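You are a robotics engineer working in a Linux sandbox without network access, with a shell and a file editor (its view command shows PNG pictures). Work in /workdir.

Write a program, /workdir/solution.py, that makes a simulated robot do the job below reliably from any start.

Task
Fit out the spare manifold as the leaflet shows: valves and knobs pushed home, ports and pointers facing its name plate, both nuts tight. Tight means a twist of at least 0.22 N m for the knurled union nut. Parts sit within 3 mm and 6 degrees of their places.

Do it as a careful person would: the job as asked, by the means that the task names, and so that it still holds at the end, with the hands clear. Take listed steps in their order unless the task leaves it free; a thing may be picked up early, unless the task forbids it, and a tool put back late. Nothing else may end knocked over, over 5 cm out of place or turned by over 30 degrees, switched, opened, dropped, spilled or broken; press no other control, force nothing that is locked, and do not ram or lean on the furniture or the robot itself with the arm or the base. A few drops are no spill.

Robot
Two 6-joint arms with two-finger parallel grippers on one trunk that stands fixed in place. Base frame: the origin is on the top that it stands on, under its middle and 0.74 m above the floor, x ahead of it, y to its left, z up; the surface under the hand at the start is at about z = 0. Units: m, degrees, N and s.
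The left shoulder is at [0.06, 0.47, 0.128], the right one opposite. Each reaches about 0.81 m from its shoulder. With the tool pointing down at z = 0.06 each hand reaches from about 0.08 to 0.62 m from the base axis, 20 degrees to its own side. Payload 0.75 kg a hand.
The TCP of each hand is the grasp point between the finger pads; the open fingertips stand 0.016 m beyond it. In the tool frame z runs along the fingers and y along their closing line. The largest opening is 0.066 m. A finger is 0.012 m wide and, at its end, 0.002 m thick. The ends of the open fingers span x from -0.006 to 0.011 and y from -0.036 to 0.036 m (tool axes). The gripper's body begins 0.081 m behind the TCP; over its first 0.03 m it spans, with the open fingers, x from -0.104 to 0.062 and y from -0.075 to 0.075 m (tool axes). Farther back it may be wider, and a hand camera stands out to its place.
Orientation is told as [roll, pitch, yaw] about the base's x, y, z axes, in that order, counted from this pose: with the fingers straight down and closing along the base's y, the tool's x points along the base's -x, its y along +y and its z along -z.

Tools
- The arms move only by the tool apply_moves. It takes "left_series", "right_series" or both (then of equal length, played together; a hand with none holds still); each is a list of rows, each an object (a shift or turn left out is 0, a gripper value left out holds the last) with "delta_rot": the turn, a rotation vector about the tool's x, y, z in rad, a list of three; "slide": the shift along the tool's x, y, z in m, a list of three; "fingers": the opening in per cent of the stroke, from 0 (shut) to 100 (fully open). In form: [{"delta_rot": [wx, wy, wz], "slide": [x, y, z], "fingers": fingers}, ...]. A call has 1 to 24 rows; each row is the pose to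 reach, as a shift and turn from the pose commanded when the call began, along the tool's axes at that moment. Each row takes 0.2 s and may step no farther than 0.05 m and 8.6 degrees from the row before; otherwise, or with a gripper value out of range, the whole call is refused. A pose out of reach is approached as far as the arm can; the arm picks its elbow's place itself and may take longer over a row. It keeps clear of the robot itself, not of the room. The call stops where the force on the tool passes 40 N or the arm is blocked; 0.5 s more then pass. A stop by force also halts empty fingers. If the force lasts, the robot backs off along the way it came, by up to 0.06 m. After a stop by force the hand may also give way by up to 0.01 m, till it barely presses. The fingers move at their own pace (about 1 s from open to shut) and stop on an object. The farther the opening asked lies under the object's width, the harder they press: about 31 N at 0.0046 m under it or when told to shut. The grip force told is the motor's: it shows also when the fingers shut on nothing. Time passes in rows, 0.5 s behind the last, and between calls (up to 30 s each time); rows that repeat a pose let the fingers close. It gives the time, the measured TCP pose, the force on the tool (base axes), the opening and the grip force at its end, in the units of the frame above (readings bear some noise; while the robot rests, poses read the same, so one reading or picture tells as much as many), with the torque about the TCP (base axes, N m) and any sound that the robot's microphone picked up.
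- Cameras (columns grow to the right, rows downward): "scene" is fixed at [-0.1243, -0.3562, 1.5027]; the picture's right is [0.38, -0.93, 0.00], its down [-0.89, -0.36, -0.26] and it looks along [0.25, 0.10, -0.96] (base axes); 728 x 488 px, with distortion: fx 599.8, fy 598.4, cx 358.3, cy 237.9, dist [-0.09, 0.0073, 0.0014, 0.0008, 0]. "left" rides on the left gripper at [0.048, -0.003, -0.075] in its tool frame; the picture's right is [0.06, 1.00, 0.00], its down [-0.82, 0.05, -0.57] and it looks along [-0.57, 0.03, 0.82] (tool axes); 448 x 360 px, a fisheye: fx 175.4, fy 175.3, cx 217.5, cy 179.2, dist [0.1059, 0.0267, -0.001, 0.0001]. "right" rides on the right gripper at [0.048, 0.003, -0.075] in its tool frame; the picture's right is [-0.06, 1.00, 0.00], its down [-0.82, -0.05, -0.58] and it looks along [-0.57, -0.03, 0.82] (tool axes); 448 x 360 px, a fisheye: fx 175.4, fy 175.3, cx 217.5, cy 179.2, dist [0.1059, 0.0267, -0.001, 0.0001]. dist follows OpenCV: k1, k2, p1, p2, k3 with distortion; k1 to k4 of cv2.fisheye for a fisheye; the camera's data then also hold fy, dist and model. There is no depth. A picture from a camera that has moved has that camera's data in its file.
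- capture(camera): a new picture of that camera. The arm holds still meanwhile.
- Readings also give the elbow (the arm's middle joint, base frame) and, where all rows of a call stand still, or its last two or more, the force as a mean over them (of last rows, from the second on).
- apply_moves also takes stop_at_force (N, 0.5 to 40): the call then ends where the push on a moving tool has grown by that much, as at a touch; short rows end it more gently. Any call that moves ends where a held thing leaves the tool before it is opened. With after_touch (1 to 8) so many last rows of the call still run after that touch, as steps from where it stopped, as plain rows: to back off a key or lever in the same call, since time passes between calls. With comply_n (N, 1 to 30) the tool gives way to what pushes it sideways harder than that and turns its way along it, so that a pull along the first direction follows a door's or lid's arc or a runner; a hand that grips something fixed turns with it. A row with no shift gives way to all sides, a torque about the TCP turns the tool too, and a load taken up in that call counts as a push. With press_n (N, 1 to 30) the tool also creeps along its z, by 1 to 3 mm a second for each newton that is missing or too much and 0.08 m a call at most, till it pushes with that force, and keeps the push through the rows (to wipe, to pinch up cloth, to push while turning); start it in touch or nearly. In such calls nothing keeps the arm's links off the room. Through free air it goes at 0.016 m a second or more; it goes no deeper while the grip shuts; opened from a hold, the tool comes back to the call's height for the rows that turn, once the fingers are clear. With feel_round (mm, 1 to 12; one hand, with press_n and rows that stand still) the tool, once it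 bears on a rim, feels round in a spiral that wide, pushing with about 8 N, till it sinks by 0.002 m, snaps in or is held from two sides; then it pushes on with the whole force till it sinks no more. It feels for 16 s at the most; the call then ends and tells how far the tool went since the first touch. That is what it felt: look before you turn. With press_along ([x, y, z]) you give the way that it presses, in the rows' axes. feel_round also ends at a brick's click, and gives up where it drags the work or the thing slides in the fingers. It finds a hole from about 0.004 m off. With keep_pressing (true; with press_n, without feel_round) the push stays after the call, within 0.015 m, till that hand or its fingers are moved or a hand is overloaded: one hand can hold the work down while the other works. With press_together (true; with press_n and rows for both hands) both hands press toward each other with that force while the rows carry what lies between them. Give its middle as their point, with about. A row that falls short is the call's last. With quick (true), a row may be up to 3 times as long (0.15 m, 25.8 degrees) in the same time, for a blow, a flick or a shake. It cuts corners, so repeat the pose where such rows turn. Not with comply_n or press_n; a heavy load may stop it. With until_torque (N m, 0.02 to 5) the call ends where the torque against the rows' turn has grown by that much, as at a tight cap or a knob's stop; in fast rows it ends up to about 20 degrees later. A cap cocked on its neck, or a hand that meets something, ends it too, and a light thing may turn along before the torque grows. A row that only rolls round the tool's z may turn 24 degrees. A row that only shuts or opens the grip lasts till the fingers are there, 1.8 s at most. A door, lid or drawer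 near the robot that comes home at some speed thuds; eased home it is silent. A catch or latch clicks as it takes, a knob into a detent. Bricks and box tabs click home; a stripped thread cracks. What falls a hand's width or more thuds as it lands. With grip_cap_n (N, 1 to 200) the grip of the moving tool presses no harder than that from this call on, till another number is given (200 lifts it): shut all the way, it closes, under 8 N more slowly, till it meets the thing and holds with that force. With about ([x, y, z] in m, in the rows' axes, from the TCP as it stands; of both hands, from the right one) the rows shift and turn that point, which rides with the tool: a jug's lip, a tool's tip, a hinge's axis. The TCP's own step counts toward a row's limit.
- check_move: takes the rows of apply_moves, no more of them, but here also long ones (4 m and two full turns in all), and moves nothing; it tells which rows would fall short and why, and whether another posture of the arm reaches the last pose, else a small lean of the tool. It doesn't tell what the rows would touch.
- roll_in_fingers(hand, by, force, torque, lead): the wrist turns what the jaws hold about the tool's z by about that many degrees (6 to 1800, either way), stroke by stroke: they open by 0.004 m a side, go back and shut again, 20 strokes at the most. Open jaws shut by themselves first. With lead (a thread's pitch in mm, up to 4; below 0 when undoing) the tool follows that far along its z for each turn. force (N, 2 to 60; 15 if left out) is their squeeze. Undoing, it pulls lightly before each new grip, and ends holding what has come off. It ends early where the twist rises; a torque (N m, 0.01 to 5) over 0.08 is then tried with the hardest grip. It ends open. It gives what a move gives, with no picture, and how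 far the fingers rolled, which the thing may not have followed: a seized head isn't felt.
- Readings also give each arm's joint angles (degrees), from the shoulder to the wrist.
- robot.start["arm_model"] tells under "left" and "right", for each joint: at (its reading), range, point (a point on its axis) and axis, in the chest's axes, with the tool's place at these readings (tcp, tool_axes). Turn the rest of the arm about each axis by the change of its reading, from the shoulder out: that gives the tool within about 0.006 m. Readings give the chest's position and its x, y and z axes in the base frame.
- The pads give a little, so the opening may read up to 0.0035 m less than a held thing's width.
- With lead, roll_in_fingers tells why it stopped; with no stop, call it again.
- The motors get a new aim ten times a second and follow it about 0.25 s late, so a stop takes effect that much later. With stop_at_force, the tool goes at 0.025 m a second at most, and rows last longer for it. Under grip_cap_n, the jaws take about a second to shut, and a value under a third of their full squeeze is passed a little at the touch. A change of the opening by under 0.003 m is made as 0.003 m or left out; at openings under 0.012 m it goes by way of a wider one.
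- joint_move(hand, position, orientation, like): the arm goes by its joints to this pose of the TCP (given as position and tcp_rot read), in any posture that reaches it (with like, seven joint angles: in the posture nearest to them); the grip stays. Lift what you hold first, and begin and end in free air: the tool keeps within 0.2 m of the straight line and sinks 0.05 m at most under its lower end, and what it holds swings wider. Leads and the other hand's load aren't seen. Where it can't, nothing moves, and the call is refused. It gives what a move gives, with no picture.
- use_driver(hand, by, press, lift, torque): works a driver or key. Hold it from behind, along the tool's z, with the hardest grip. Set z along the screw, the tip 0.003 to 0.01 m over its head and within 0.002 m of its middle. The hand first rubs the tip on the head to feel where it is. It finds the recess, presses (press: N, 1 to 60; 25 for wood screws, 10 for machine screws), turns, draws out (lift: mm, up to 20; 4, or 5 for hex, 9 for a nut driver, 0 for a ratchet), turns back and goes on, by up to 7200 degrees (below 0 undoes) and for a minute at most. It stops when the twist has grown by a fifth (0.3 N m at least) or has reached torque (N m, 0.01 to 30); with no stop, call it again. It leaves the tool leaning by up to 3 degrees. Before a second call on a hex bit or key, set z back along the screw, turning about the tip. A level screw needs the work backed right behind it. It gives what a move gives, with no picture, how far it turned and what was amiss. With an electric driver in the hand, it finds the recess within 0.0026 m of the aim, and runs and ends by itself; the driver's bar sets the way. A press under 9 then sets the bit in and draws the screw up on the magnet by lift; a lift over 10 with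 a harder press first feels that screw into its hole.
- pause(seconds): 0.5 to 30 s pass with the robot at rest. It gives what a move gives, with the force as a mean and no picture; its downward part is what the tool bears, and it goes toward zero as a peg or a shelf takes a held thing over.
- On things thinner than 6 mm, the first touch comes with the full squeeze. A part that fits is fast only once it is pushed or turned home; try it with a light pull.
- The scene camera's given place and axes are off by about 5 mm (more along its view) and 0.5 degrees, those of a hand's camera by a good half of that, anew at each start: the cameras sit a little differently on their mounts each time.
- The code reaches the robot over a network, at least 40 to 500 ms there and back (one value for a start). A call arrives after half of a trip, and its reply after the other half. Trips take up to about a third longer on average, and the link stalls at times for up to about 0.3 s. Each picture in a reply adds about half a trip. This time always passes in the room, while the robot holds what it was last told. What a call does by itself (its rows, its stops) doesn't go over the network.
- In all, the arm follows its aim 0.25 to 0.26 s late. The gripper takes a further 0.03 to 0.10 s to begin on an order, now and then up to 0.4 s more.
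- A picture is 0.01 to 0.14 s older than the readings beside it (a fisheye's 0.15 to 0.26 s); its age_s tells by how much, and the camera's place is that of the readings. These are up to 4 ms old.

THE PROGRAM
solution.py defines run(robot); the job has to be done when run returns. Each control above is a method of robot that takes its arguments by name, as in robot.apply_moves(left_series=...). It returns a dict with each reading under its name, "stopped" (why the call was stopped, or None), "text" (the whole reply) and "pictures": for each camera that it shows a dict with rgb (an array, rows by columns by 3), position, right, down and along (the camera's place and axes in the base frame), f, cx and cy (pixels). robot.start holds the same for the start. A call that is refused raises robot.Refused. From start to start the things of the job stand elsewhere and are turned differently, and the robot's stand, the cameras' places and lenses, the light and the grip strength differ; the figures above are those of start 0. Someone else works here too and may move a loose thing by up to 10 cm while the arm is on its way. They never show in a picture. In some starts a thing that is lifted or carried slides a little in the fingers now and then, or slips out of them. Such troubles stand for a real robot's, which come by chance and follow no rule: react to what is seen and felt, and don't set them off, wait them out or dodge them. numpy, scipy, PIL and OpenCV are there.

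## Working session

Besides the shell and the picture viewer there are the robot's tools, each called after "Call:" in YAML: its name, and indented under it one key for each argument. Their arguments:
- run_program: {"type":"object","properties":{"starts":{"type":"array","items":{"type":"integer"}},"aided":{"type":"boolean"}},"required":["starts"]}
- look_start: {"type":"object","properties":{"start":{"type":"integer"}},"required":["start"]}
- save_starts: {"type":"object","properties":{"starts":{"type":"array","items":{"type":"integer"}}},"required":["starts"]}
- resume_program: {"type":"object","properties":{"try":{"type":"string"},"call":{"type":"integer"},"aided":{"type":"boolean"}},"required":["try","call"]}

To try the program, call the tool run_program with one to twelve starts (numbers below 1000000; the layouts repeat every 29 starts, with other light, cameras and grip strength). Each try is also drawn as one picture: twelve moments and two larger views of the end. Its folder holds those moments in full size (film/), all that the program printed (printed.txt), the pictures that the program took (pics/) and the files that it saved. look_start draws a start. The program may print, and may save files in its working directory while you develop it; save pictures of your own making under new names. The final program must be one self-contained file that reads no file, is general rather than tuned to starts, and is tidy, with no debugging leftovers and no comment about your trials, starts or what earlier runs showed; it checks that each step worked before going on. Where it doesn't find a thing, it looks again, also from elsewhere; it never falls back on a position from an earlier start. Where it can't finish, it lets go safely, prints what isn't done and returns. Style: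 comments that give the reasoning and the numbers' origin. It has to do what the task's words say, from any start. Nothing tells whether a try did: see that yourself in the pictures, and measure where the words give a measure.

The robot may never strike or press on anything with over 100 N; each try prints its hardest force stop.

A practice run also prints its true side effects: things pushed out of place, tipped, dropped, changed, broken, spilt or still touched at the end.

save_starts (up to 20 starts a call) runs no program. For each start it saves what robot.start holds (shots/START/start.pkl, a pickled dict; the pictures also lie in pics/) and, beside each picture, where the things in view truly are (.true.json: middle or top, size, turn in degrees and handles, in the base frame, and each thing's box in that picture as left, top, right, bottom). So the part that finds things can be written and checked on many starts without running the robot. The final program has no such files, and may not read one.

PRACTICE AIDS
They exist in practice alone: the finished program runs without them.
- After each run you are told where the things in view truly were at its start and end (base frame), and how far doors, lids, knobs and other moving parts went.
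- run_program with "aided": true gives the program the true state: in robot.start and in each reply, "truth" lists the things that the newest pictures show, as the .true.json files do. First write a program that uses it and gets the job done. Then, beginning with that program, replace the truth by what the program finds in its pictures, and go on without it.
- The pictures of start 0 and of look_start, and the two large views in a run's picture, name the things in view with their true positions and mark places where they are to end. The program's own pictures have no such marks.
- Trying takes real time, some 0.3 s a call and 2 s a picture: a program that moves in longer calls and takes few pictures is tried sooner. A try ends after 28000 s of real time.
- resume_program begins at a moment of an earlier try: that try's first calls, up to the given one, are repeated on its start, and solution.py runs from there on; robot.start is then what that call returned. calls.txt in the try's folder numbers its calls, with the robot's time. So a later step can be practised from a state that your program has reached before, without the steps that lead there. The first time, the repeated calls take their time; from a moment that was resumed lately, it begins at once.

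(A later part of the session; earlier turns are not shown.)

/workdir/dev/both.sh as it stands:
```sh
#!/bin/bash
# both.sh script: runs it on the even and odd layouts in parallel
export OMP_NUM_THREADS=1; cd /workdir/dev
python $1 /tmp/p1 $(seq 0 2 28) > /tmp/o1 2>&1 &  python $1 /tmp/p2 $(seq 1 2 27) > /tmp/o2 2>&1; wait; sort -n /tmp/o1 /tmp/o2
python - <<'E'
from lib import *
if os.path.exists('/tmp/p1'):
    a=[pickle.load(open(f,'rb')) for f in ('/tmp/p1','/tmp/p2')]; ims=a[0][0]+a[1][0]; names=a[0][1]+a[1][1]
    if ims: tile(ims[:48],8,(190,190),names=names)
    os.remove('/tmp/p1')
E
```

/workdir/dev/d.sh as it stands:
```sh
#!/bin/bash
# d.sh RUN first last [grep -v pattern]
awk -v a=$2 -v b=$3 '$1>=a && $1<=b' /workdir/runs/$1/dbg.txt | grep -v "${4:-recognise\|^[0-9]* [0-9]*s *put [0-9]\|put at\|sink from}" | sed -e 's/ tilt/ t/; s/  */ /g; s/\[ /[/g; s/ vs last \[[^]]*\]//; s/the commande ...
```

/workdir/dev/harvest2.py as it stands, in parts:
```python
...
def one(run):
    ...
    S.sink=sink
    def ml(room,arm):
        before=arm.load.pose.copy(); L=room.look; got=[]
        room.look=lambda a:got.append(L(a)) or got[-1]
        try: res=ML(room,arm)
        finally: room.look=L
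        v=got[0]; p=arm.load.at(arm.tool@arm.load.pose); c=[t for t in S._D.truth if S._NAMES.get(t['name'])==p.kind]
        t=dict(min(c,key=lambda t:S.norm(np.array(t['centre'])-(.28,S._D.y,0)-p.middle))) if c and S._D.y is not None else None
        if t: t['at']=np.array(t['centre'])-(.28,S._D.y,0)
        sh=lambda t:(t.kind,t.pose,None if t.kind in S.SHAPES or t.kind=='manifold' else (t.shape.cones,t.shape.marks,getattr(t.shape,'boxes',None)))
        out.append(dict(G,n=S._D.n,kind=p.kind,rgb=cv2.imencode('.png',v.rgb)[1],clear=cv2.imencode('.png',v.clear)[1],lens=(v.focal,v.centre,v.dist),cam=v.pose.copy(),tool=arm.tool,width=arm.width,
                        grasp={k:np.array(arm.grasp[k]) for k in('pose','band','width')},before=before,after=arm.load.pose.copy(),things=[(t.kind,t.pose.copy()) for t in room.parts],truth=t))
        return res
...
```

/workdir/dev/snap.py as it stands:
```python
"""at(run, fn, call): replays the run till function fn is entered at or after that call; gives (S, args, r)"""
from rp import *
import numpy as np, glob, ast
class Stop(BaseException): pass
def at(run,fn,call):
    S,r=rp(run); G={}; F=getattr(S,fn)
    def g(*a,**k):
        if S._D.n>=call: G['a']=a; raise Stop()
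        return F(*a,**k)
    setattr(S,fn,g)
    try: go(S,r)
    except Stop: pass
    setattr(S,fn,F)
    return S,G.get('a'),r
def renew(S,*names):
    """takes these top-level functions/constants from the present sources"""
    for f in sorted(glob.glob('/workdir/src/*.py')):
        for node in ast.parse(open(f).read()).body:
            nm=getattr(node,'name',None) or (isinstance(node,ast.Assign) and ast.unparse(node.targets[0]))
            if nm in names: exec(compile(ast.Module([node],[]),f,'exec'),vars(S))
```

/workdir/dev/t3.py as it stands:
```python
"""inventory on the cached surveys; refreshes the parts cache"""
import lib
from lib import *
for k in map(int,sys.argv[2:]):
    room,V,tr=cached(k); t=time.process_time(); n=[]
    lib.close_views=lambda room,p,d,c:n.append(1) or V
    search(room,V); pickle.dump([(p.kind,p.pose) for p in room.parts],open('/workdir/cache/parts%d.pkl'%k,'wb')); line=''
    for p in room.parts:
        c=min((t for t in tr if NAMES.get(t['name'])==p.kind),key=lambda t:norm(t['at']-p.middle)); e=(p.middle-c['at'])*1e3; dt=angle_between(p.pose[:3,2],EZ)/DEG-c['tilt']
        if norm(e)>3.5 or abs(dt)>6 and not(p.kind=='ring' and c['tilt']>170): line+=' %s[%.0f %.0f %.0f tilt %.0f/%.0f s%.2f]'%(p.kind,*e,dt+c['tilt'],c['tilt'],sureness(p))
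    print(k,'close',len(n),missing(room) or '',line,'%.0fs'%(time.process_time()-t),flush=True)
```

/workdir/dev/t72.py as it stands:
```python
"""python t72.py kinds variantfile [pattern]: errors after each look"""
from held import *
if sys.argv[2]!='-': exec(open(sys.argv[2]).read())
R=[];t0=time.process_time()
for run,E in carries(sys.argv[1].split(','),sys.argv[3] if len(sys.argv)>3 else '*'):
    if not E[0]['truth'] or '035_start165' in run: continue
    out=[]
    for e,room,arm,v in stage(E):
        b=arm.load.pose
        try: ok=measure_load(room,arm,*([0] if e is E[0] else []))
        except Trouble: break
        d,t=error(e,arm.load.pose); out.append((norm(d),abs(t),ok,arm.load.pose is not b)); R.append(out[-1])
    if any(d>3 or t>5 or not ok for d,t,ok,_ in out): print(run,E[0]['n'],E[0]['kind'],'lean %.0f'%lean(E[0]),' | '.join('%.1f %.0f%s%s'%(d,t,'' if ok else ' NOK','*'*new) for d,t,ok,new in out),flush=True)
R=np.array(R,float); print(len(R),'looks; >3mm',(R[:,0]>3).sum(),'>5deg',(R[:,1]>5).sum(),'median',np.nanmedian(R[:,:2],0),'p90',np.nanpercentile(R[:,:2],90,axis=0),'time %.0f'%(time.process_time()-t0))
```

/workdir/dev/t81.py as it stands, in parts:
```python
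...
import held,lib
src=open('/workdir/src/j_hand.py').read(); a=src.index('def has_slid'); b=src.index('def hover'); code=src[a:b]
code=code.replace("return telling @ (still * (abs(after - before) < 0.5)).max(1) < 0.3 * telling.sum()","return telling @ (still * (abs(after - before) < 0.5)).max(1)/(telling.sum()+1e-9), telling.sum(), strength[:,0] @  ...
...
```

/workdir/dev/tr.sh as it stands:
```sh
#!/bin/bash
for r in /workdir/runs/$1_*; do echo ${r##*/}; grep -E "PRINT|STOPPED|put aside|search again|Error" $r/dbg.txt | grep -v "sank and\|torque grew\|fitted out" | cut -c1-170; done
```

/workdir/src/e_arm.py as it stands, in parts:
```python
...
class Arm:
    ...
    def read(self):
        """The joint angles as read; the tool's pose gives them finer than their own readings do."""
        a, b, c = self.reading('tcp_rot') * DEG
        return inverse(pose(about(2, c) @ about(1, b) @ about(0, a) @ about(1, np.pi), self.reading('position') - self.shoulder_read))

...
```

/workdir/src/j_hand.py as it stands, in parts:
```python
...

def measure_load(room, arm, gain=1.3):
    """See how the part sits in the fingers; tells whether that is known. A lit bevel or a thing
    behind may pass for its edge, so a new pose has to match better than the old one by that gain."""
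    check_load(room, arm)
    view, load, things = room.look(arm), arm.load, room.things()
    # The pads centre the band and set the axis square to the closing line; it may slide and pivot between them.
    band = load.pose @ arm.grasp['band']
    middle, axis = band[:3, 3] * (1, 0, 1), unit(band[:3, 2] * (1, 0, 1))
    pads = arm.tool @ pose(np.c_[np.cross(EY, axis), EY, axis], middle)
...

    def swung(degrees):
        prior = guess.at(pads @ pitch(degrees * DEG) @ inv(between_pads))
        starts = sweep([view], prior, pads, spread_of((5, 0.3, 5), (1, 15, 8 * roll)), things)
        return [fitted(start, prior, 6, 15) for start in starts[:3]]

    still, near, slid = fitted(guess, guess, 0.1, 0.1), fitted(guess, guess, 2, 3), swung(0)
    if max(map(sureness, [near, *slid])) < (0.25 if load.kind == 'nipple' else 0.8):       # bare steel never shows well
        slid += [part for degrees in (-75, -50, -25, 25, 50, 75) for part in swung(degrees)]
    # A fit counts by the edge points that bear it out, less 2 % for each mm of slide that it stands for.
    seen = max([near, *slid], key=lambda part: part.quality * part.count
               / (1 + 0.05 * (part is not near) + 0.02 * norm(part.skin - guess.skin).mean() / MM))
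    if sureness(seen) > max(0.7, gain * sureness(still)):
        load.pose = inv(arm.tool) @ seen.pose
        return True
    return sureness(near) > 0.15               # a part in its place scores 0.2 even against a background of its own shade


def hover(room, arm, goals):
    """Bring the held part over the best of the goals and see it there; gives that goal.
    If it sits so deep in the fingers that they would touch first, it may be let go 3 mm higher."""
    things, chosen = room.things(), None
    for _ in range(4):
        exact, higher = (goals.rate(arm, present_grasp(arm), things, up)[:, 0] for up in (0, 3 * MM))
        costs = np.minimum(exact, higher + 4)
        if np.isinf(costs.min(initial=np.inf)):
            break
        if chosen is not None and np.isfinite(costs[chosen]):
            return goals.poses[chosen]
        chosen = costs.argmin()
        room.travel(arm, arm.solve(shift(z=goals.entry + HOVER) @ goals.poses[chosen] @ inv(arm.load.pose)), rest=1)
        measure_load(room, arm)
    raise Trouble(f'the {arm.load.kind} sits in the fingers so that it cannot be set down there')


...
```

View /tmp/a.png

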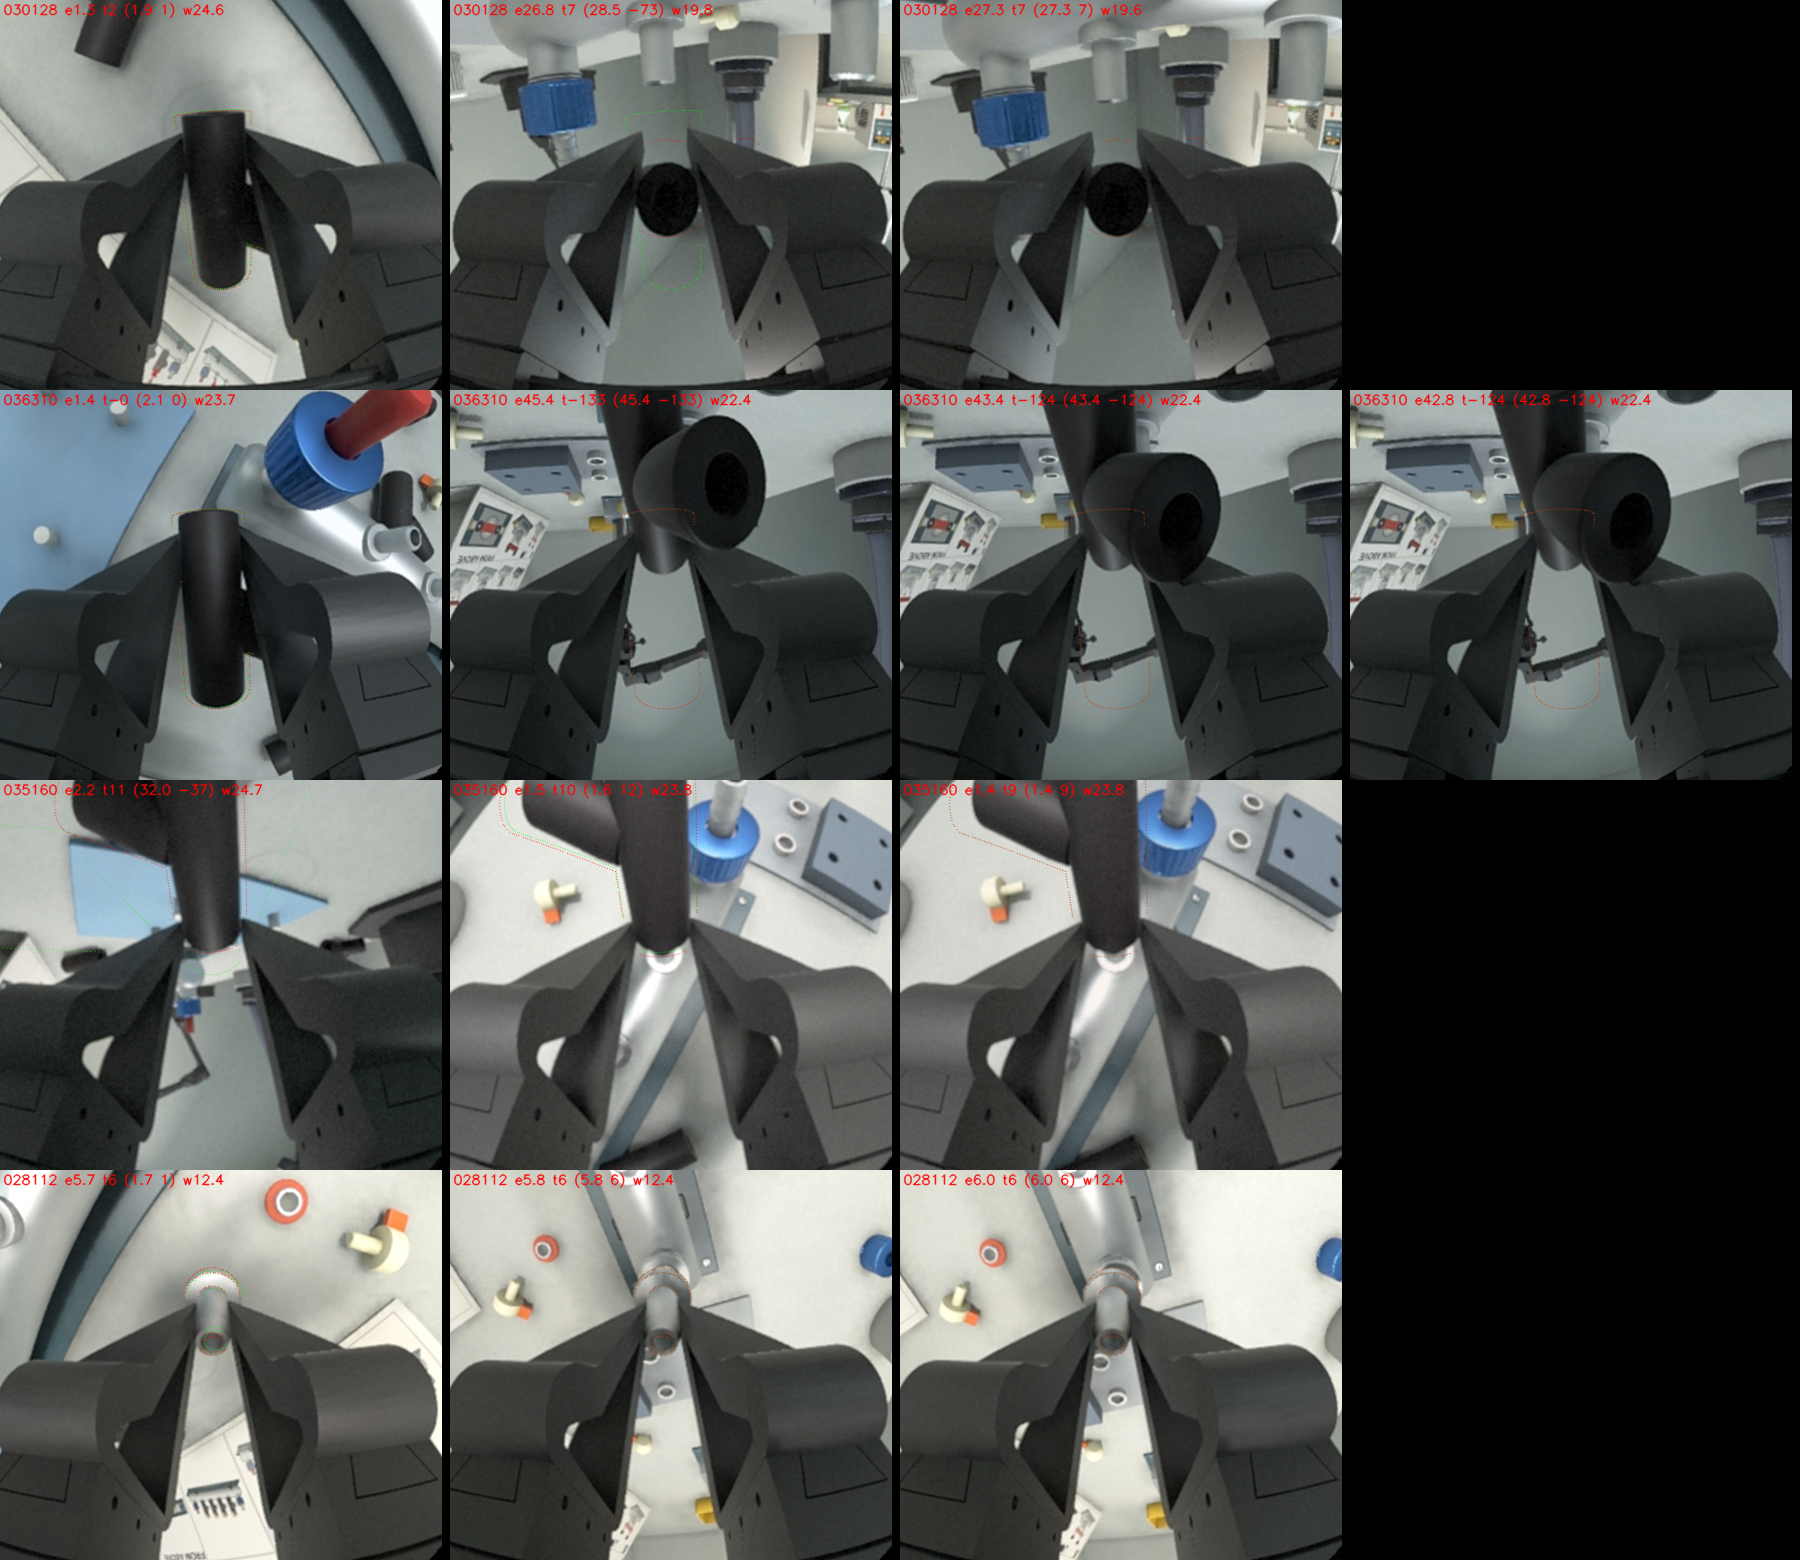

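```bash
cd /workdir/dev; export OMP_NUM_THREADS=1; cat > /tmp/v3.py <<'EOF'
src=open('/workdir/src/j_hand.py').read(); a=src.index('def measure_load'); b=src.index('def hover')
exec(src[a:b].replace("(-75, -50, -25, 25, 50, 75)","range(-150, 151, 25)"))
EOF
(python t72.py nipple,ring,plug,nut /tmp/v3.py > /tmp/o3.txt &  python t72.py valve,knob /tmp/v3.py > /tmp/o4.txt; wait); diff /tmp/o1.txt /tmp/o3.txt;  diff /tmp/o2.txt /tmp/o4.txt
```

```text
19c19
< 1479 looks; >3mm 30 >5deg 14 median [1.   0.65] p90 [1.9  1.71] time 127
---
> 1479 looks; >3mm 30 >5deg 14 median [1.   0.65] p90 [1.9  1.71] time 141
18c18
< 1302 looks; >3mm 23 >5deg 10 median [0.95 0.52] p90 [1.79 1.23] time 130
---
> 1302 looks; >3mm 23 >5deg 10 median [0.95 0.52] p90 [1.79 1.23] time 154
```

```bash
cd /workdir/dev; export OMP_NUM_THREADS=1; sh both.sh t3.py 2>&1 | grep -v "close 0   1"; cat mk.sh; cat build.py
```

```text
4 close 0   nut[-1 1 -5 tilt 5/15 s1.10] 13s
5 close 0   nut[2 -0 -3 tilt 2/12 s1.43] 12s
9 close 5 ['nipple']  nut[1 0 -2 tilt 4/12 s1.45] 52s
11 close 1   29s
12 close 0   ring[0 0 0 tilt 1/8 s1.61] 11s
13 close 1   17s
16 close 2   36s
19 close 1   knob[1 -3 -1 tilt 90/90 s1.24] ring[-0 1 -2 tilt 10/0 s1.07] 16s
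27 close 1   32s
#!/bin/bash
cd /workdir && python dev/build.py dev/x_dbg.py && sed -i 's/troubles=7; until=2300/troubles=14; until=2800/' solution.py && python -c "import ast;ast.parse(open('solution.py').read())"
"""build.py [extra files]: concatenates src/*.py (+ extras) into solution.py"""
import sys,glob
parts=[open(f).read().strip('\n') for f in sorted(glob.glob('/workdir/src/*.py'))+sys.argv[1:]]
open('/workdir/solution.py','w').write('\n\n\n'.join(parts)+'\n')
```

```bash
cd /workdir; grep -n "sight\|measure_load\|_ML" dev/x_dbg.py | cut -c1-200; grep -n "FAULT\|fault\|inject" dev/x_dbg.py | head
```

```text
75:_ML=measure_load
76:def measure_load(room,arm):
79:    try: known=_ML(room,arm)
```

```bash
cd /workdir; sed -i '76s/def measure_load(room,arm):/def measure_load(room,arm,**k):/; 79s/_ML(room,arm)/_ML(room,arm,**k)/' dev/x_dbg.py; sed -i 's/def ml(room,arm):/def ml(room,arm,**k):/; s/res=ML(room,arm)/res=ML(room,arm,**k)/' dev/harvest2.py; sh dev/mk.sh; sed -n 70,90p dev/x_dbg.py | cut -c1-220; wc -l solution.py
```

```text
    G=inv(g['band'])@g['pose']; _log('take',arm.name,_p(part),'band',g['band'][:3,3]*1e3,'lean %.0f cost %.1f'%(angle_between(-G[:3,2],EZ)/DEG,g['cost']),'toolz',(part.pose@g['pose'])[:3,2])
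_wrap('take',_take,indent=1)
def _close(arm,tool,back):
    if back>.03: _log('last look',_p(_D.last[1])); _shot('take',_D.last[0][0],_D.last[1])
_wrap('close_in',_close,lambda r,arm,tool,back:_log('closed in',step_between(tool,arm.tool)/spread_of(1,1),'q',arm.q/DEG))
_ML=measure_load
def measure_load(room,arm,**k):
    before=arm.load.pose; L=room.look; got=[]
    room.look=lambda a:got.append(L(a)) or got[-1]
    try: known=_ML(room,arm,**k)
    finally: del room.look
    p=arm.load.at(arm.tool@arm.load.pose); p.shape=_D.last[1].shape; p=rated(got,fit(got,p,known_to(.01,.01),(2,),room.things()),room.things()); b=inv(arm.grasp['pose']); _shot('held',got[0],p)
    d=lambda A:np.r_[(arm.load.pose@arm.grasp['band']-A@arm.grasp['band'])[:3,3]*1e3,rotvec(arm.load.pose[:3,:3]@A[:3,:3].T)/DEG]
    _log('held w%.1f'%(arm.width*1e3),'vs plan',d(b),'vs last',d(before),_p(p),'' if known else 'UNKNOWN'); return known
_wrap('put',lambda room,arm,goals:_log('put',len(goals.poses)) if goals.entry else _log('STAGE'),indent=1)
_wrap('sink',lambda arm,tool,e:_log('sink from',(arm.tool-tool)[:3,3]*1e3,'q',arm.q/DEG),lambda r,arm,tool,e:_log('sunk',(arm.tool-tool)[:3,3]*1e3,'F',arm.reading('contact_force'),'w%.1f'%(arm.width*1e3)))
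_EX=examine
def examine(room,seat,height,**k):
    try: z=_EX(room,seat,height,**k)
    finally:
        V,p=_D.last
2466 solution.py
```

Call:
run_program:
  starts: [344,345,346,347,348,349,350]
  aided: true

```text
start 344: the program ran to its end; ended at 1309 s after 765 calls; force stops 0; side effects: none; picture: runs/040_start344/film.png
truly, at the start (base frame, m): centring ring middle [0.223, -0.022, 0.012], turned -157.0 degrees; hose nipple middle [0.378, -0.26, 0.02], turned -35.0 degrees; centring ring middle [0.382, -0.2, 0.006], turned 18.0 degrees; blanking plug middle [0.161, -0.316, 0.02], turned -90.0 degrees; manifold y valve middle [0.081, -0.665, 0.015], turned 128.0 degrees; cream stem knob middle [0.3, -0.097, 0.012], turned 12.0 degrees; manifold y valve middle [0.426, -0.57, 0.018], turned 115.0 degrees; cream stem knob middle [0.189, -0.23, 0.012], turned -15.0 degrees; manifold y valve middle [0.43, -0.443, 0.015], turned -92.0 degrees; cream stem knob middle [0.411, 0.112, 0.012], turned -25.0 degrees; manifold y valve middle [0.498, -0.752, 0.019], turned -84.0 degrees; cream stem knob middle [0.437, -0.171, 0.013], turned 123.0 degrees; knurled union nut middle [0.143, 0.051, 0.013], turned -24.0 degrees; knurled union nut middle [0.061, -0.103, 0.013], turned 86.0 degrees; black thumb nut middle [0.285, 0.294, 0.124], turned -90.0 degrees; red clamp bar middle [0.285, 0.25, 0.109], turned -90.0 degrees
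truly, at the end (base frame, m): hose nipple middle [0.28, -0.158, 0.114], turned -66.0 degrees; blanking plug middle [0.28, -0.481, 0.114], turned 179.0 degrees; manifold y valve middle [0.261, -0.352, 0.105], turned -90.0 degrees; cream stem knob middle [0.274, -0.224, 0.143], turned -89.0 degrees; manifold y valve middle [0.261, -0.224, 0.105], turned -89.0 degrees; cream stem knob middle [0.274, -0.288, 0.143], turned -90.0 degrees; manifold y valve middle [0.261, -0.415, 0.105], turned -92.0 degrees; cream stem knob middle [0.274, -0.416, 0.143], turned -90.0 degrees; manifold y valve middle [0.261, -0.288, 0.105], turned -90.0 degrees; cream stem knob middle [0.274, -0.351, 0.143], turned -93.0 degrees; knurled union nut middle [0.28, -0.158, 0.092], turned -54.0 degrees; knurled union nut middle [0.28, -0.482, 0.092], turned 88.0 degrees; black thumb nut middle [0.285, 0.294, 0.124], turned -90.0 degrees; red clamp bar middle [0.285, 0.25, 0.109], turned -90.0 degrees; clear trap hood middle [0.285, 0.25, 0.068], turned -90.0 degrees; black thumb nut middle [0.285, 0.206, 0.124], turned -90.0 degrees
0 troubles; The manifold is fitted out.; t 1309 cpu 127 s, 294 MB

start 345: the program ran to its end; ended at 1500 s after 907 calls; force stops 0; side effects: none; picture: runs/040_start345/film.png
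truly, at the start (base frame, m): centring ring middle [0.297, 0.305, 0.012], turned 149.0 degrees; hose nipple middle [0.52, 0.283, 0.02], turned 88.0 degrees; centring ring middle [0.389, 0.373, 0.006], turned 46.0 degrees; blanking plug middle [0.189, 0.148, 0.02], turned -168.0 degrees; manifold y valve middle [0.568, -0.326, 0.017], turned 1.0 degrees; cream stem knob middle [0.17, 0.097, 0.012], turned 128.0 degrees; manifold y valve middle [0.415, -0.182, 0.015], turned 168.0 degrees; cream stem knob middle [0.411, 0.073, 0.012], turned 111.0 degrees; manifold y valve middle [0.425, -0.047, 0.015], turned -163.0 degrees; cream stem knob middle [0.269, 0.244, 0.018], turned -108.0 degrees; manifold y valve middle [0.509, -0.409, 0.021], turned -148.0 degrees; cream stem knob middle [0.35, 0.063, 0.012], turned -25.0 degrees; knurled union nut middle [0.427, 0.162, 0.013], turned 126.0 degrees; knurled union nut middle [0.331, -0.072, 0.017], turned 162.0 degrees; black thumb nut middle [0.285, 0.506, 0.124], turned -90.0 degrees; fittings board middle [0.335, 0.27, 0.015], turned -90.0 degrees
truly, at the end (base frame, m): hose nipple middle [0.28, 0.143, 0.114], turned 99.0 degrees; blanking plug middle [0.28, -0.182, 0.114], turned 176.0 degrees; manifold y valve middle [0.261, -0.116, 0.105], turned -90.0 degrees; cream stem knob middle [0.274, -0.116, 0.143], turned -90.0 degrees; manifold y valve middle [0.261, -0.052, 0.105], turned -90.0 degrees; cream stem knob middle [0.273, 0.012, 0.143], turned -90.0 degrees; manifold y valve middle [0.261, 0.013, 0.105], turned -91.0 degrees; cream stem knob middle [0.274, 0.077, 0.143], turned -90.0 degrees; manifold y valve middle [0.261, 0.076, 0.105], turned -88.0 degrees; cream stem knob middle [0.274, -0.052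, 0.143], turned -91.0 degrees; knurled union nut middle [0.28, 0.142, 0.092], turned 22.0 degrees; knurled union nut middle [0.28, -0.182, 0.092], turned 75.0 degrees; red clamp bar middle [0.285, 0.55, 0.109], turned -90.0 degrees; black thumb nut middle [0.285, 0.594, 0.124], turned -90.0 degrees; clear trap hood middle [0.285, 0.55, 0.068], turned -90.0 degrees; brown cartridge middle [0.285, 0.55, 0.061], turned -90.0 degrees
5 troubles; The manifold is fitted out.; t 1500 cpu 135 s, 313 MB

start 346: the program ran to its end; ended at 1542 s after 830 calls; force stops 0; side effects: none; picture: runs/040_start346/film.png
truly, at the start (base frame, m): centring ring middle [0.366, 0.044, 0.006], turned -47.0 degrees; hose nipple middle [0.371, -0.029, 0.02], turned -22.0 degrees; centring ring middle [0.174, 0.31, 0.006], turned -62.0 degrees; blanking plug middle [0.24, -0.1, 0.026], turned 51.0 degrees; manifold y valve middle [0.162, -0.106, 0.015], turned -10.0 degrees; cream stem knob middle [0.099, 0.091, 0.012], turned -158.0 degrees; manifold y valve middle [0.251, -0.4, 0.021], turned 116.0 degrees; cream stem knob middle [0.557, 0.281, 0.012], turned 175.0 degrees; manifold y valve middle [0.425, -0.137, 0.015], turned 128.0 degrees; cream stem knob middle [0.113, 0.166, 0.012], turned -70.0 degrees; manifold y valve middle [0.395, -0.434, 0.018], turned -51.0 degrees; cream stem knob middle [0.468, -0.013, 0.013], turned 95.0 degrees; knurled union nut middle [0.382, 0.42, 0.013], turned 93.0 degrees; knurled union nut middle [0.129, -0.016, 0.013], turned -168.0 degrees; fittings board middle [0.335, 0.27, 0.015], turned -90.0 degrees; new cartridge middle [0.275, 0.4, 0.028], turned -90.0 degrees
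truly, at the end (base frame, m): hose nipple middle [0.28, 0.142, 0.114], turned -20.0 degrees; blanking plug middle [0.281, -0.182, 0.114], turned -70.0 degrees; manifold y valve middle [0.261, 0.076, 0.105], turned -91.0 degrees; cream stem knob middle [0.273, 0.012, 0.143], turned -89.0 degrees; manifold y valve middle [0.261, -0.116, 0.105], turned -91.0 degrees; cream stem knob middle [0.274, -0.116, 0.143], turned -90.0 degrees; manifold y valve middle [0.261, 0.013, 0.105], turned -91.0 degrees; cream stem knob middle [0.273, 0.076, 0.143], turned -90.0 degrees; manifold y valve middle [0.261, -0.052, 0.105], turned -91.0 degrees; cream stem knob middle [0.274, -0.052, 0.143], turned -90.0 degrees; knurled union nut middle [0.28, 0.142, 0.092], turned 153.0 degrees; knurled union nut middle [0.28, -0.182, 0.092], turned 167.0 degrees; black thumb nut middle [0.285, 0.506, 0.124], turned -90.0 degrees; red clamp bar middle [0.285, 0.55, 0.109], turned -90.0 degrees; black thumb nut middle [0.285, 0.594, 0.124], turned -90.0 degrees; clear trap hood middle [0.285, 0.55, 0.068], turned -90.0 degrees
3 troubles; The manifold is fitted out.; t 1541 cpu 105 s, 304 MB

start 347: the program ran to its end; ended at 1368 s after 850 calls; force stops 0; side effects: none; picture: runs/040_start347/film.png
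truly, at the start (base frame, m): centring ring middle [0.237, 0.108, 0.012], turned -122.0 degrees; hose nipple middle [0.103, 0.276, 0.02], turned 151.0 degrees; centring ring middle [0.408, -0.038, 0.006], turned -5.0 degrees; blanking plug middle [0.383, 0.383, 0.02], turned 168.0 degrees; manifold y valve middle [0.163, -0.045, 0.015], turned -49.0 degrees; cream stem knob middle [0.464, 0.03, 0.012], turned 7.0 degrees; manifold y valve middle [0.419, -0.373, 0.021], turned 111.0 degrees; cream stem knob middle [0.411, 0.178, 0.02], turned -45.0 degrees; manifold y valve middle [0.496, -0.427, 0.018], turned -25.0 degrees; cream stem knob middle [0.312, 0.197, 0.015], turned -117.0 degrees; manifold y valve middle [0.126, -0.218, 0.015], turned 176.0 degrees; cream stem knob middle [0.362, 0.028, 0.013], turned 96.0 degrees; knurled union nut middle [0.44, 0.116, 0.013], turned -125.0 degrees; knurled union nut middle [0.293, 0.292, 0.019], turned 171.0 degrees; fittings board middle [0.335, 0.27, 0.015], turned -90.0 degrees; new cartridge middle [0.275, 0.4, 0.028], turned -90.0 degrees
truly, at the end (base frame, m): hose nipple middle [0.28, 0.142, 0.114], turned 171.0 degrees; blanking plug middle [0.28, -0.181, 0.114], turned -13.0 degrees; manifold y valve middle [0.261, 0.077, 0.105], turned -91.0 degrees; cream stem knob middle [0.274, -0.051, 0.143], turned -90.0 degrees; manifold y valve middle [0.261, -0.052, 0.105], turned -90.0 degrees; cream stem knob middle [0.274, -0.116, 0.143], turned -90.0 degrees; manifold y valve middle [0.261, 0.012, 0.105], turned -90.0 degrees; cream stem knob middle [0.274, 0.077, 0.143], turned -89.0 degrees; manifold y valve middle [0.261, -0.116, 0.105], turned -89.0 degrees; cream stem knob middle [0.274, 0.013,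 0.143], turned -91.0 degrees; knurled union nut middle [0.28, -0.182, 0.092], turned 101.0 degrees; knurled union nut middle [0.28, 0.142, 0.092], turned 8.0 degrees; black thumb nut middle [0.285, 0.506, 0.124], turned -90.0 degrees; red clamp bar middle [0.285, 0.55, 0.109], turned -90.0 degrees; black thumb nut middle [0.285, 0.594, 0.124], turned -90.0 degrees; clear trap hood middle [0.285, 0.55, 0.068], turned -90.0 degrees
3 troubles; The manifold is fitted out.; t 1368 cpu 110 s, 318 MB

start 348: the program ran to its end; ended at 1487 s after 939 calls; force stops 0; side effects: none; picture: runs/040_start348/film.png
truly, at the start (base frame, m): centring ring middle [0.174, 0.233, 0.006], turned -80.0 degrees; hose nipple middle [0.201, -0.023, 0.01], turned -122.0 degrees; centring ring middle [0.275, 0.084, 0.007], turned 16.0 degrees; blanking plug middle [0.085, 0.104, 0.02], turned -26.0 degrees; manifold y valve middle [0.069, -0.17, 0.015], turned 123.0 degrees; cream stem knob middle [0.124, 0.162, 0.012], turned -118.0 degrees; manifold y valve middle [0.204, -0.577, 0.015], turned -45.0 degrees; cream stem knob middle [0.389, 0.33, 0.012], turned 123.0 degrees; manifold y valve middle [0.207, -0.201, 0.018], turned 165.0 degrees; cream stem knob middle [0.507, 0.038, 0.012], turned 167.0 degrees; manifold y valve middle [0.362, -0.586, 0.015], turned -92.0 degrees; cream stem knob middle [0.172, -0.099, 0.012], turned 115.0 degrees; knurled union nut middle [0.338, -0.183, 0.016], turned 8.0 degrees; knurled union nut middle [0.44, -0.037, 0.013], turned 34.0 degrees; fittings board middle [0.335, 0.17, 0.015], turned -90.0 degrees; valve board middle [0.335, -0.435, 0.011], turned -90.0 degrees
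truly, at the end (base frame, m): hose nipple middle [0.28, 0.042, 0.114], turned 33.0 degrees; blanking plug middle [0.281, -0.282, 0.114], turned -147.0 degrees; manifold y valve middle [0.261, -0.024, 0.105], turned -90.0 degrees; cream stem knob middle [0.274, -0.088, 0.143], turned -90.0 degrees; manifold y valve middle [0.261, -0.216, 0.105], turned -90.0 degrees; cream stem knob middle [0.273, -0.024, 0.143], turned -90.0 degrees; manifold y valve middle [0.261, -0.088, 0.105], turned -90.0 degrees; cream stem knob middle [0.274, -0.216, 0.143], turned -91.0 degrees; manifold y valve middle [0.261, -0.152, 0.105], turned -90.0 degrees; cream stem knob middle [0.274, -0.152, 0.143], turned -88.0 degrees; knurled union nut middle [0.28, -0.282, 0.092], turned 159.0 degrees; knurled union nut middle [0.28, 0.042, 0.092], turned 36.0 degrees; black thumb nut middle [0.285, 0.494, 0.124], turned -90.0 degrees; black thumb nut middle [0.285, 0.406, 0.124], turned -90.0 degrees; red clamp bar middle [0.285, 0.45, 0.109], turned -90.0 degrees; clear trap hood middle [0.285, 0.45, 0.068], turned -90.0 degrees
0 troubles; The manifold is fitted out.; t 1487 cpu 127 s, 298 MB

start 349: the program ran to its end; ended at 1496 s after 881 calls; force stops 0; side effects: none; picture: runs/040_start349/film.png
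truly, at the start (base frame, m): centring ring middle [0.446, 0.125, 0.006], turned -123.0 degrees; hose nipple middle [0.441, 0.386, 0.02], turned -38.0 degrees; centring ring middle [0.064, 0.143, 0.006], turned 67.0 degrees; blanking plug middle [0.432, 0.041, 0.02], turned -124.0 degrees; manifold y valve middle [0.389, -0.082, 0.015], turned 146.0 degrees; cream stem knob middle [0.205, 0.059, 0.012], turned 136.0 degrees; manifold y valve middle [0.354, -0.39, 0.021], turned 106.0 degrees; cream stem knob middle [0.229, 0.202, 0.013], turned 89.0 degrees; manifold y valve middle [0.226, -0.063, 0.018], turned 167.0 degrees; cream stem knob middle [0.303, 0.257, 0.019], turned -29.0 degrees; manifold y valve middle [0.339, -0.248, 0.021], turned 0.0 degrees; cream stem knob middle [0.191, 0.314, 0.012], turned 177.0 degrees; knurled union nut middle [0.081, 0.287, 0.013], turned 98.0 degrees; knurled union nut middle [0.376, 0.112, 0.013], turned 132.0 degrees; fittings board middle [0.335, 0.27, 0.015], turned -90.0 degrees; new cartridge middle [0.275, 0.4, 0.028], turned -90.0 degrees
truly, at the end (base frame, m): hose nipple middle [0.28, 0.143, 0.114], turned -143.0 degrees; blanking plug middle [0.28, -0.182, 0.114], turned -125.0 degrees; manifold y valve middle [0.261, 0.012, 0.105], turned -89.0 degrees; cream stem knob middle [0.274, -0.052, 0.143], turned -91.0 degrees; manifold y valve middle [0.261, -0.052, 0.105], turned -89.0 degrees; cream stem knob middle [0.274, -0.116, 0.143], turned -90.0 degrees; manifold y valve middle [0.261, 0.076, 0.105], turned -90.0 degrees; cream stem knob middle [0.274, 0.077, 0.143], turned -90.0 degrees; manifold y valve middle [0.261, -0.116, 0.105], turned -91.0 degrees; cream stem knob middle [0.274, 0.013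, 0.143], turned -90.0 degrees; knurled union nut middle [0.28, 0.142, 0.092], turned 11.0 degrees; knurled union nut middle [0.28, -0.182, 0.092], turned -165.0 degrees; black thumb nut middle [0.285, 0.506, 0.124], turned -90.0 degrees; red clamp bar middle [0.285, 0.55, 0.109], turned -90.0 degrees; clear trap hood middle [0.285, 0.55, 0.068], turned -90.0 degrees; brown cartridge middle [0.285, 0.55, 0.061], turned -90.0 degrees
1 troubles; The manifold is fitted out.; t 1496 cpu 116 s, 279 MB

start 350: the program ran to its end; ended at 1285 s after 773 calls; force stops 0; side effects: none; picture: runs/040_start350/film.png
truly, at the start (base frame, m): centring ring middle [0.155, 0.042, 0.006], turned -135.0 degrees; hose nipple middle [0.373, 0.006, 0.02], turned -116.0 degrees; centring ring middle [0.261, 0.165, 0.012], turned 131.0 degrees; blanking plug middle [0.203, -0.032, 0.02], turned 79.0 degrees; manifold y valve middle [0.37, -0.557, 0.015], turned 155.0 degrees; cream stem knob middle [0.484, 0.048, 0.012], turned -39.0 degrees; manifold y valve middle [0.253, -0.521, 0.016], turned -109.0 degrees; cream stem knob middle [0.355, -0.149, 0.015], turned 73.0 degrees; manifold y valve middle [0.451, -0.175, 0.015], turned 139.0 degrees; cream stem knob middle [0.38, -0.066, 0.012], turned -73.0 degrees; manifold y valve middle [0.433, -0.41, 0.018], turned 11.0 degrees; cream stem knob middle [0.13, -0.163, 0.013], turned -113.0 degrees; knurled union nut middle [0.4, 0.29, 0.013], turned 142.0 degrees; knurled union nut middle [0.128, -0.043, 0.013], turned 88.0 degrees; fittings board middle [0.346, 0.167, 0.015], turned -90.0 degrees; valve board middle [0.304, -0.416, 0.011], turned -88.0 degrees
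truly, at the end (base frame, m): hose nipple middle [0.28, 0.042, 0.114], turned -118.0 degrees; blanking plug middle [0.28, -0.283, 0.114], turned 4.0 degrees; manifold y valve middle [0.261, -0.152, 0.105], turned -90.0 degrees; cream stem knob middle [0.274, -0.024, 0.143], turned -90.0 degrees; manifold y valve middle [0.261, -0.216, 0.105], turned -90.0 degrees; cream stem knob middle [0.274, -0.216, 0.143], turned -90.0 degrees; manifold y valve middle [0.261, -0.024, 0.105], turned -91.0 degrees; cream stem knob middle [0.274, -0.152, 0.143], turned -90.0 degrees; manifold y valve middle [0.261, -0.088, 0.105], turned -89.0 degrees; cream stem knob middle [0.274, -0.088, 0.143], turned -90.0 degrees; knurled union nut middle [0.28, 0.042, 0.092], turned -54.0 degrees; knurled union nut middle [0.28, -0.282, 0.092], turned 31.0 degrees; black thumb nut middle [0.285, 0.494, 0.124], turned -90.0 degrees; black thumb nut middle [0.285, 0.406, 0.124], turned -90.0 degrees; red clamp bar middle [0.285, 0.45, 0.109], turned -90.0 degrees; clear trap hood middle [0.285, 0.45, 0.068], turned -90.0 degrees
0 troubles; The manifold is fitted out.; t 1285 cpu 108 s, 298 MB
```

```bash
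cd /workdir; sh dev/tr.sh 040; for k in 344 345 346 347 348 349 350; do echo == $k; cat runs/040_start$k/printed.txt | head; done
```

```text
040_start344
040_start345
90 170s PRINT right centring ring: the ring sits in the fingers so that it cannot be set down there
90 170s == put aside
136 258s PRINT hose nipple: a nipple was not where it had been seen
551 970s PRINT valve 4: the valve sits in the fingers so that it cannot be set down there
551 970s == put aside
724 1232s PRINT knob 2: the knob 2 did not go home
797 1338s PRINT knob 3: the knob 3 did not go home
040_start346
591 1145s PRINT knob 1: the knob 1 did not go home
658 1257s PRINT knob 2: the knob 2 did not go home
684 1302s PRINT knob 3: the knob sits in the fingers so that it cannot be set down there
684 1302s == put aside
040_start347
622 1028s PRINT knob 2: the fingers met something
713 1160s PRINT knob 3: the knob 3 did not go home
742 1209s PRINT knob 4: the knob sits in the fingers so that it cannot be set down there
742 1209s == put aside
040_start348
040_start349
185 325s PRINT blanking plug: a plug was not where it had been seen
040_start350
== 344
0 troubles; The manifold is fitted out.; t 1309 cpu 127 s, 294 MB
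== 345
5 troubles; The manifold is fitted out.; t 1500 cpu 135 s, 313 MB
== 346
3 troubles; The manifold is fitted out.; t 1541 cpu 105 s, 304 MB
== 347
3 troubles; The manifold is fitted out.; t 1368 cpu 110 s, 318 MB
== 348
0 troubles; The manifold is fitted out.; t 1487 cpu 127 s, 298 MB
== 349
1 troubles; The manifold is fitted out.; t 1496 cpu 116 s, 279 MB
== 350
0 troubles; The manifold is fitted out.; t 1285 cpu 108 s, 298 MB
```

```bash
cd /workdir; W=230 sh dev/d.sh 040_start345 690 810 'travel\|look \|swing' | head -90
```

```text
690 STOPPED stopped in row 3 (left hand): it sank and bears again, or is held from two sides; 
690 press 6 [10.7 38.8 163.6] F [-4.6 3.5 1.3] w27.3
690 sunk [0.2 0.4 0.1] F [-4.6 3.5 1.3] w27.3
692 anchor moved [0. 0.1 -0.2] in 0.8 s
697 examine knob 2 z150.8 xy [-0.4 0. ] knob[-0.5 26.5 149.3] t0 hd-91 s1.89(e0.71) axerr[-0.5 0.5 -0.7] tt1 dh0 2
697 == fasten knob 2 turned 89.5 False
699 above left q [-64.7 33.9 40.5 0.1 105.7 25.7]
703 closed in [0.4 0.4 1.1 0.2 0.2 -0.1] q [-64.5 31.4 55.3 -0.1 93.6 25.9]
710 examine knob 2 z152.7 xy [0.1 0.9] knob[-5.4 32.9 151.3] t2 hd179 s2.08(e0.71) axerr[0.5 0.9 0.3] tt1 dh-1 2
710 == fasten knob 2 turned -0.9 False
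712 above left q [-65.1 35.1 35.1 0.1 109.9 130.2]
716 press 12 [-5.4 31.4 183.7] F [6. -15.4 17.6] w0.0
717 press 18 [-6. 30.7 183. ] F [3.1 -6.5 23.5] w0.0
718 press 23 [-6.2 29.2 182.3] F [3.7 -9.5 31.7] w0.0
719 press 27 [-6.6 27.9 182.1] F [4. -11.5 36.1] w0.0
722 anchor moved [0.1 0.1 1.2] in 1.1 s
724 examine knob 2 z149.9 xy [0.4 0.8] knob[-5.1 32.8 148.4] t1 hd180 s2.11(e0.72) axerr[0.9 0.7 0.4] tt1 dh-0 2
724 PRINT knob 2: the knob 2 did not go home
724 == fasten knob 2 turned -0.5 False
726 above left q [-65. 34.7 36.3 0.2 109.1 130.3]
731 press 12 [-5.1 33. 183.3] F [4.8 -10.8 16.4] w0.0
732 press 18 [-5.5 32.1 182.6] F [4.2 -9.4 24.8] w0.0
733 HEARD snap
733 press 23 [-4.5 31. 178.3] F [4.4 -7.6 30.2] w0.0
736 anchor moved [0. 0.4 1.7] in 1.0 s
738 examine knob 2 z143.8 xy [-0.1 0.8] knob[-5.6 32.8 142.2] t1 hd180 s1.89(e0.68) axerr[1.4 0.8 -0.8] tt1 dh-0 2
738 == fasten knob 2 turned -0.3 True
738 == bring knob 3
741 recognise knob[69.8 83.5 11.4] t91 hd-25 s1.89(e0.69) err[-0.2 0.5 -0.6] tt90 ty-25
741 take left knob[69.9 84. 12.3] t91 hd-25 s1.23(e0.51) err[-0.1 1. 0.3] tt90 ty-25 band [0. 0. -12.] lean 105 cost 1.9 toolz [-0.3 -0.1 -1. ]
745 closed in [0.3 -0.4 -0.4 0.1 0.2 0.4] q [-46.8 36.3 77.3 -18.8 72.2 74. ]
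748 held w8.5 vs plan [-0.4 0. -0.4 0.1 -0.5 0.1] knob[69.6 85.1 61.8] t90 hd-25 s2.56(e0.85) err[0.6 0.1 0.8] tt90 ty-26 
748 STAGE
751 held w8.5 vs plan [-0.4 0. -0.4 0.1 -0.5 0.1] knob[110.1 33.5 25.7] t90 hd44 s1.82(e0.63) err[0.1 0.5 0.7] tt90 ty45 
752 sink from [-1.3 -0.5 4.1] q [-50.8 35.8 77.8 -14.8 51.6 1.3]
753 sunk [-1.1 -0.7 0.8] F [1. -3.5 9.2] w8.5
755 == bring knob 3
757 recognise knob[111. 31. 12.] t90 hd44 s1.94(e0.72) err[-0. 0. -0.] tt90 ty44
757 take right knob[111. 31.1 12.1] t90 hd44 s1.23(e0.51) err[-0. 0.1 0.1] tt90 ty44 band [0. 0. 7.] lean 75 cost 1.2 toolz [0. 0.4 -0.9]
763 closed in [0.3 0.3 0.5 0.1 -0.1 0.1] q [49.5 38.9 74. 17.3 48.8 84.2]
766 held w27.5 vs plan [-0.6 -0. -1.1 -0.2 0.1 -0. ] knob[113. 32.2 63.1] t90 hd43 s2.17(e0.77) err[-0. 0.2 1.1] tt90 ty43 
766 put 24
770 held w27.5 vs plan [-0.6 -0. -1.1 -0.2 0.1 -0. ] knob[-2.8 -31.1 174.2] t0 hd180 s1.61(e0.61) axerr[1.2 0. 0.2] tt1 dh1 
773 held w27.5 vs plan [-0.6 -0. -1.1 -0.2 0.1 -0. ] knob[-5.9 -32.7 167.8] t0 hd-180 s1.61(e0.63) axerr[1.1 -0.7 -0.2] tt0 dh0 
775 sink from [0.3 0.7 15.6] q [37.1 27.3 89.2 73.2 89.8 -117.7]
777 sunk [0.8 0. 2.2] F [2.7 -0.7 6.6] w27.5
782 examine knob 3 z153.1 xy [-0.2 0.3] knob[-5.6 -31.7 151.5] t2 hd180 s2.08(e0.77) axerr[0.4 -0.6 -0.5] tt0 dh1 2
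782 == fasten knob 3 turned -0.3 False
784 above right q [62.4 25.5 50.4 -0. 104. -117.5]
789 press 12 [-2.8 -29.2 183.9] F [5.3 10.7 19. ] w0.0
790 press 18 [-2.8 -28.8 183.5] F [4.7 8.3 23.6] w0.0
791 press 23 [-3. -27.9 183.1] F [3.7 10.1 31.3] w0.0
792 press 27 [-2.7 -27.4 182.8] F [3.7 10. 35. ] w0.0
795 anchor moved [-0.1 -0. 0.5] in 1.1 s
797 examine knob 3 z148.9 xy [-0.8 0.2] knob[-6.3 -31.7 147.3] t0 hd179 s2.19(e0.77) axerr[-0.3 0.3 -0.7] tt0 dh0 2
797 PRINT knob 3: the knob 3 did not go home
797 == fasten knob 3 turned -0.6 False
799 above right q [62.4 25.2 52.2 -0.2 102.7 -117.2]
802 press 12 [-4.1 -31.3 183.4] F [5.2 10.5 17.2] w0.0
803 HEARD snap
803 press 18 [-3.9 -31.4 178.2] F [3.6 5.9 25.4] w0.0
806 anchor moved [-0. 0.1 0.5] in 1.0 s
808 examine knob 3 z143.8 xy [-0.9 -0.4] knob[-6.4 -32.2 142.3] t1 hd179 s2.06(e0.74) axerr[-0.4 -0.3 -0.7] tt0 dh-0 2
808 == fasten knob 3 turned -1.2 True
808 == bring knob 4
```

```bash
cd /workdir; grep -h -c "did not go home" runs/0[23]*/dbg.txt runs/040*/dbg.txt | tr '\n' ' '; echo; grep -h "did not go home" runs/03[3-9]*/printed.txt | wc -l;  ls -d runs/03[3-9]* | wc -l; cat dev/d.sh
```

```text
0 0 0 0 0 0 0 0 0 0 0 0 0 0 0 0 1 0 0 2 1 0 0 0 0 0 1 1 3 0 1 0 0 0 0 0 1 0 1 0 0 1 0 0 0 0 0 1 0 0 0 0 0 0 1 1 0 0 0 1 1 1 0 0 0 2 0 0 0 0 0 0 0 0 0 0 0 0 0 0 0 0 0 0 0 0 0 0 0 0 0 0 0 0 2 2 1 0 0 0 
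1
35
#!/bin/bash
# d.sh RUN first last [grep -v pattern]
awk -v a=$2 -v b=$3 '$1>=a && $1<=b' /workdir/runs/$1/dbg.txt | grep -v "${4:-recognise\|^[0-9]* [0-9]*s *put [0-9]\|put at\|sink from}" | sed -e 's/ tilt/ t/; s/  */ /g; s/\[ /[/g; s/ vs last \[[^]]*\]//; s/the commanded pose is now the measured one//; s/ [0-9]*s / /' | cut -c1-${W:-150}
```

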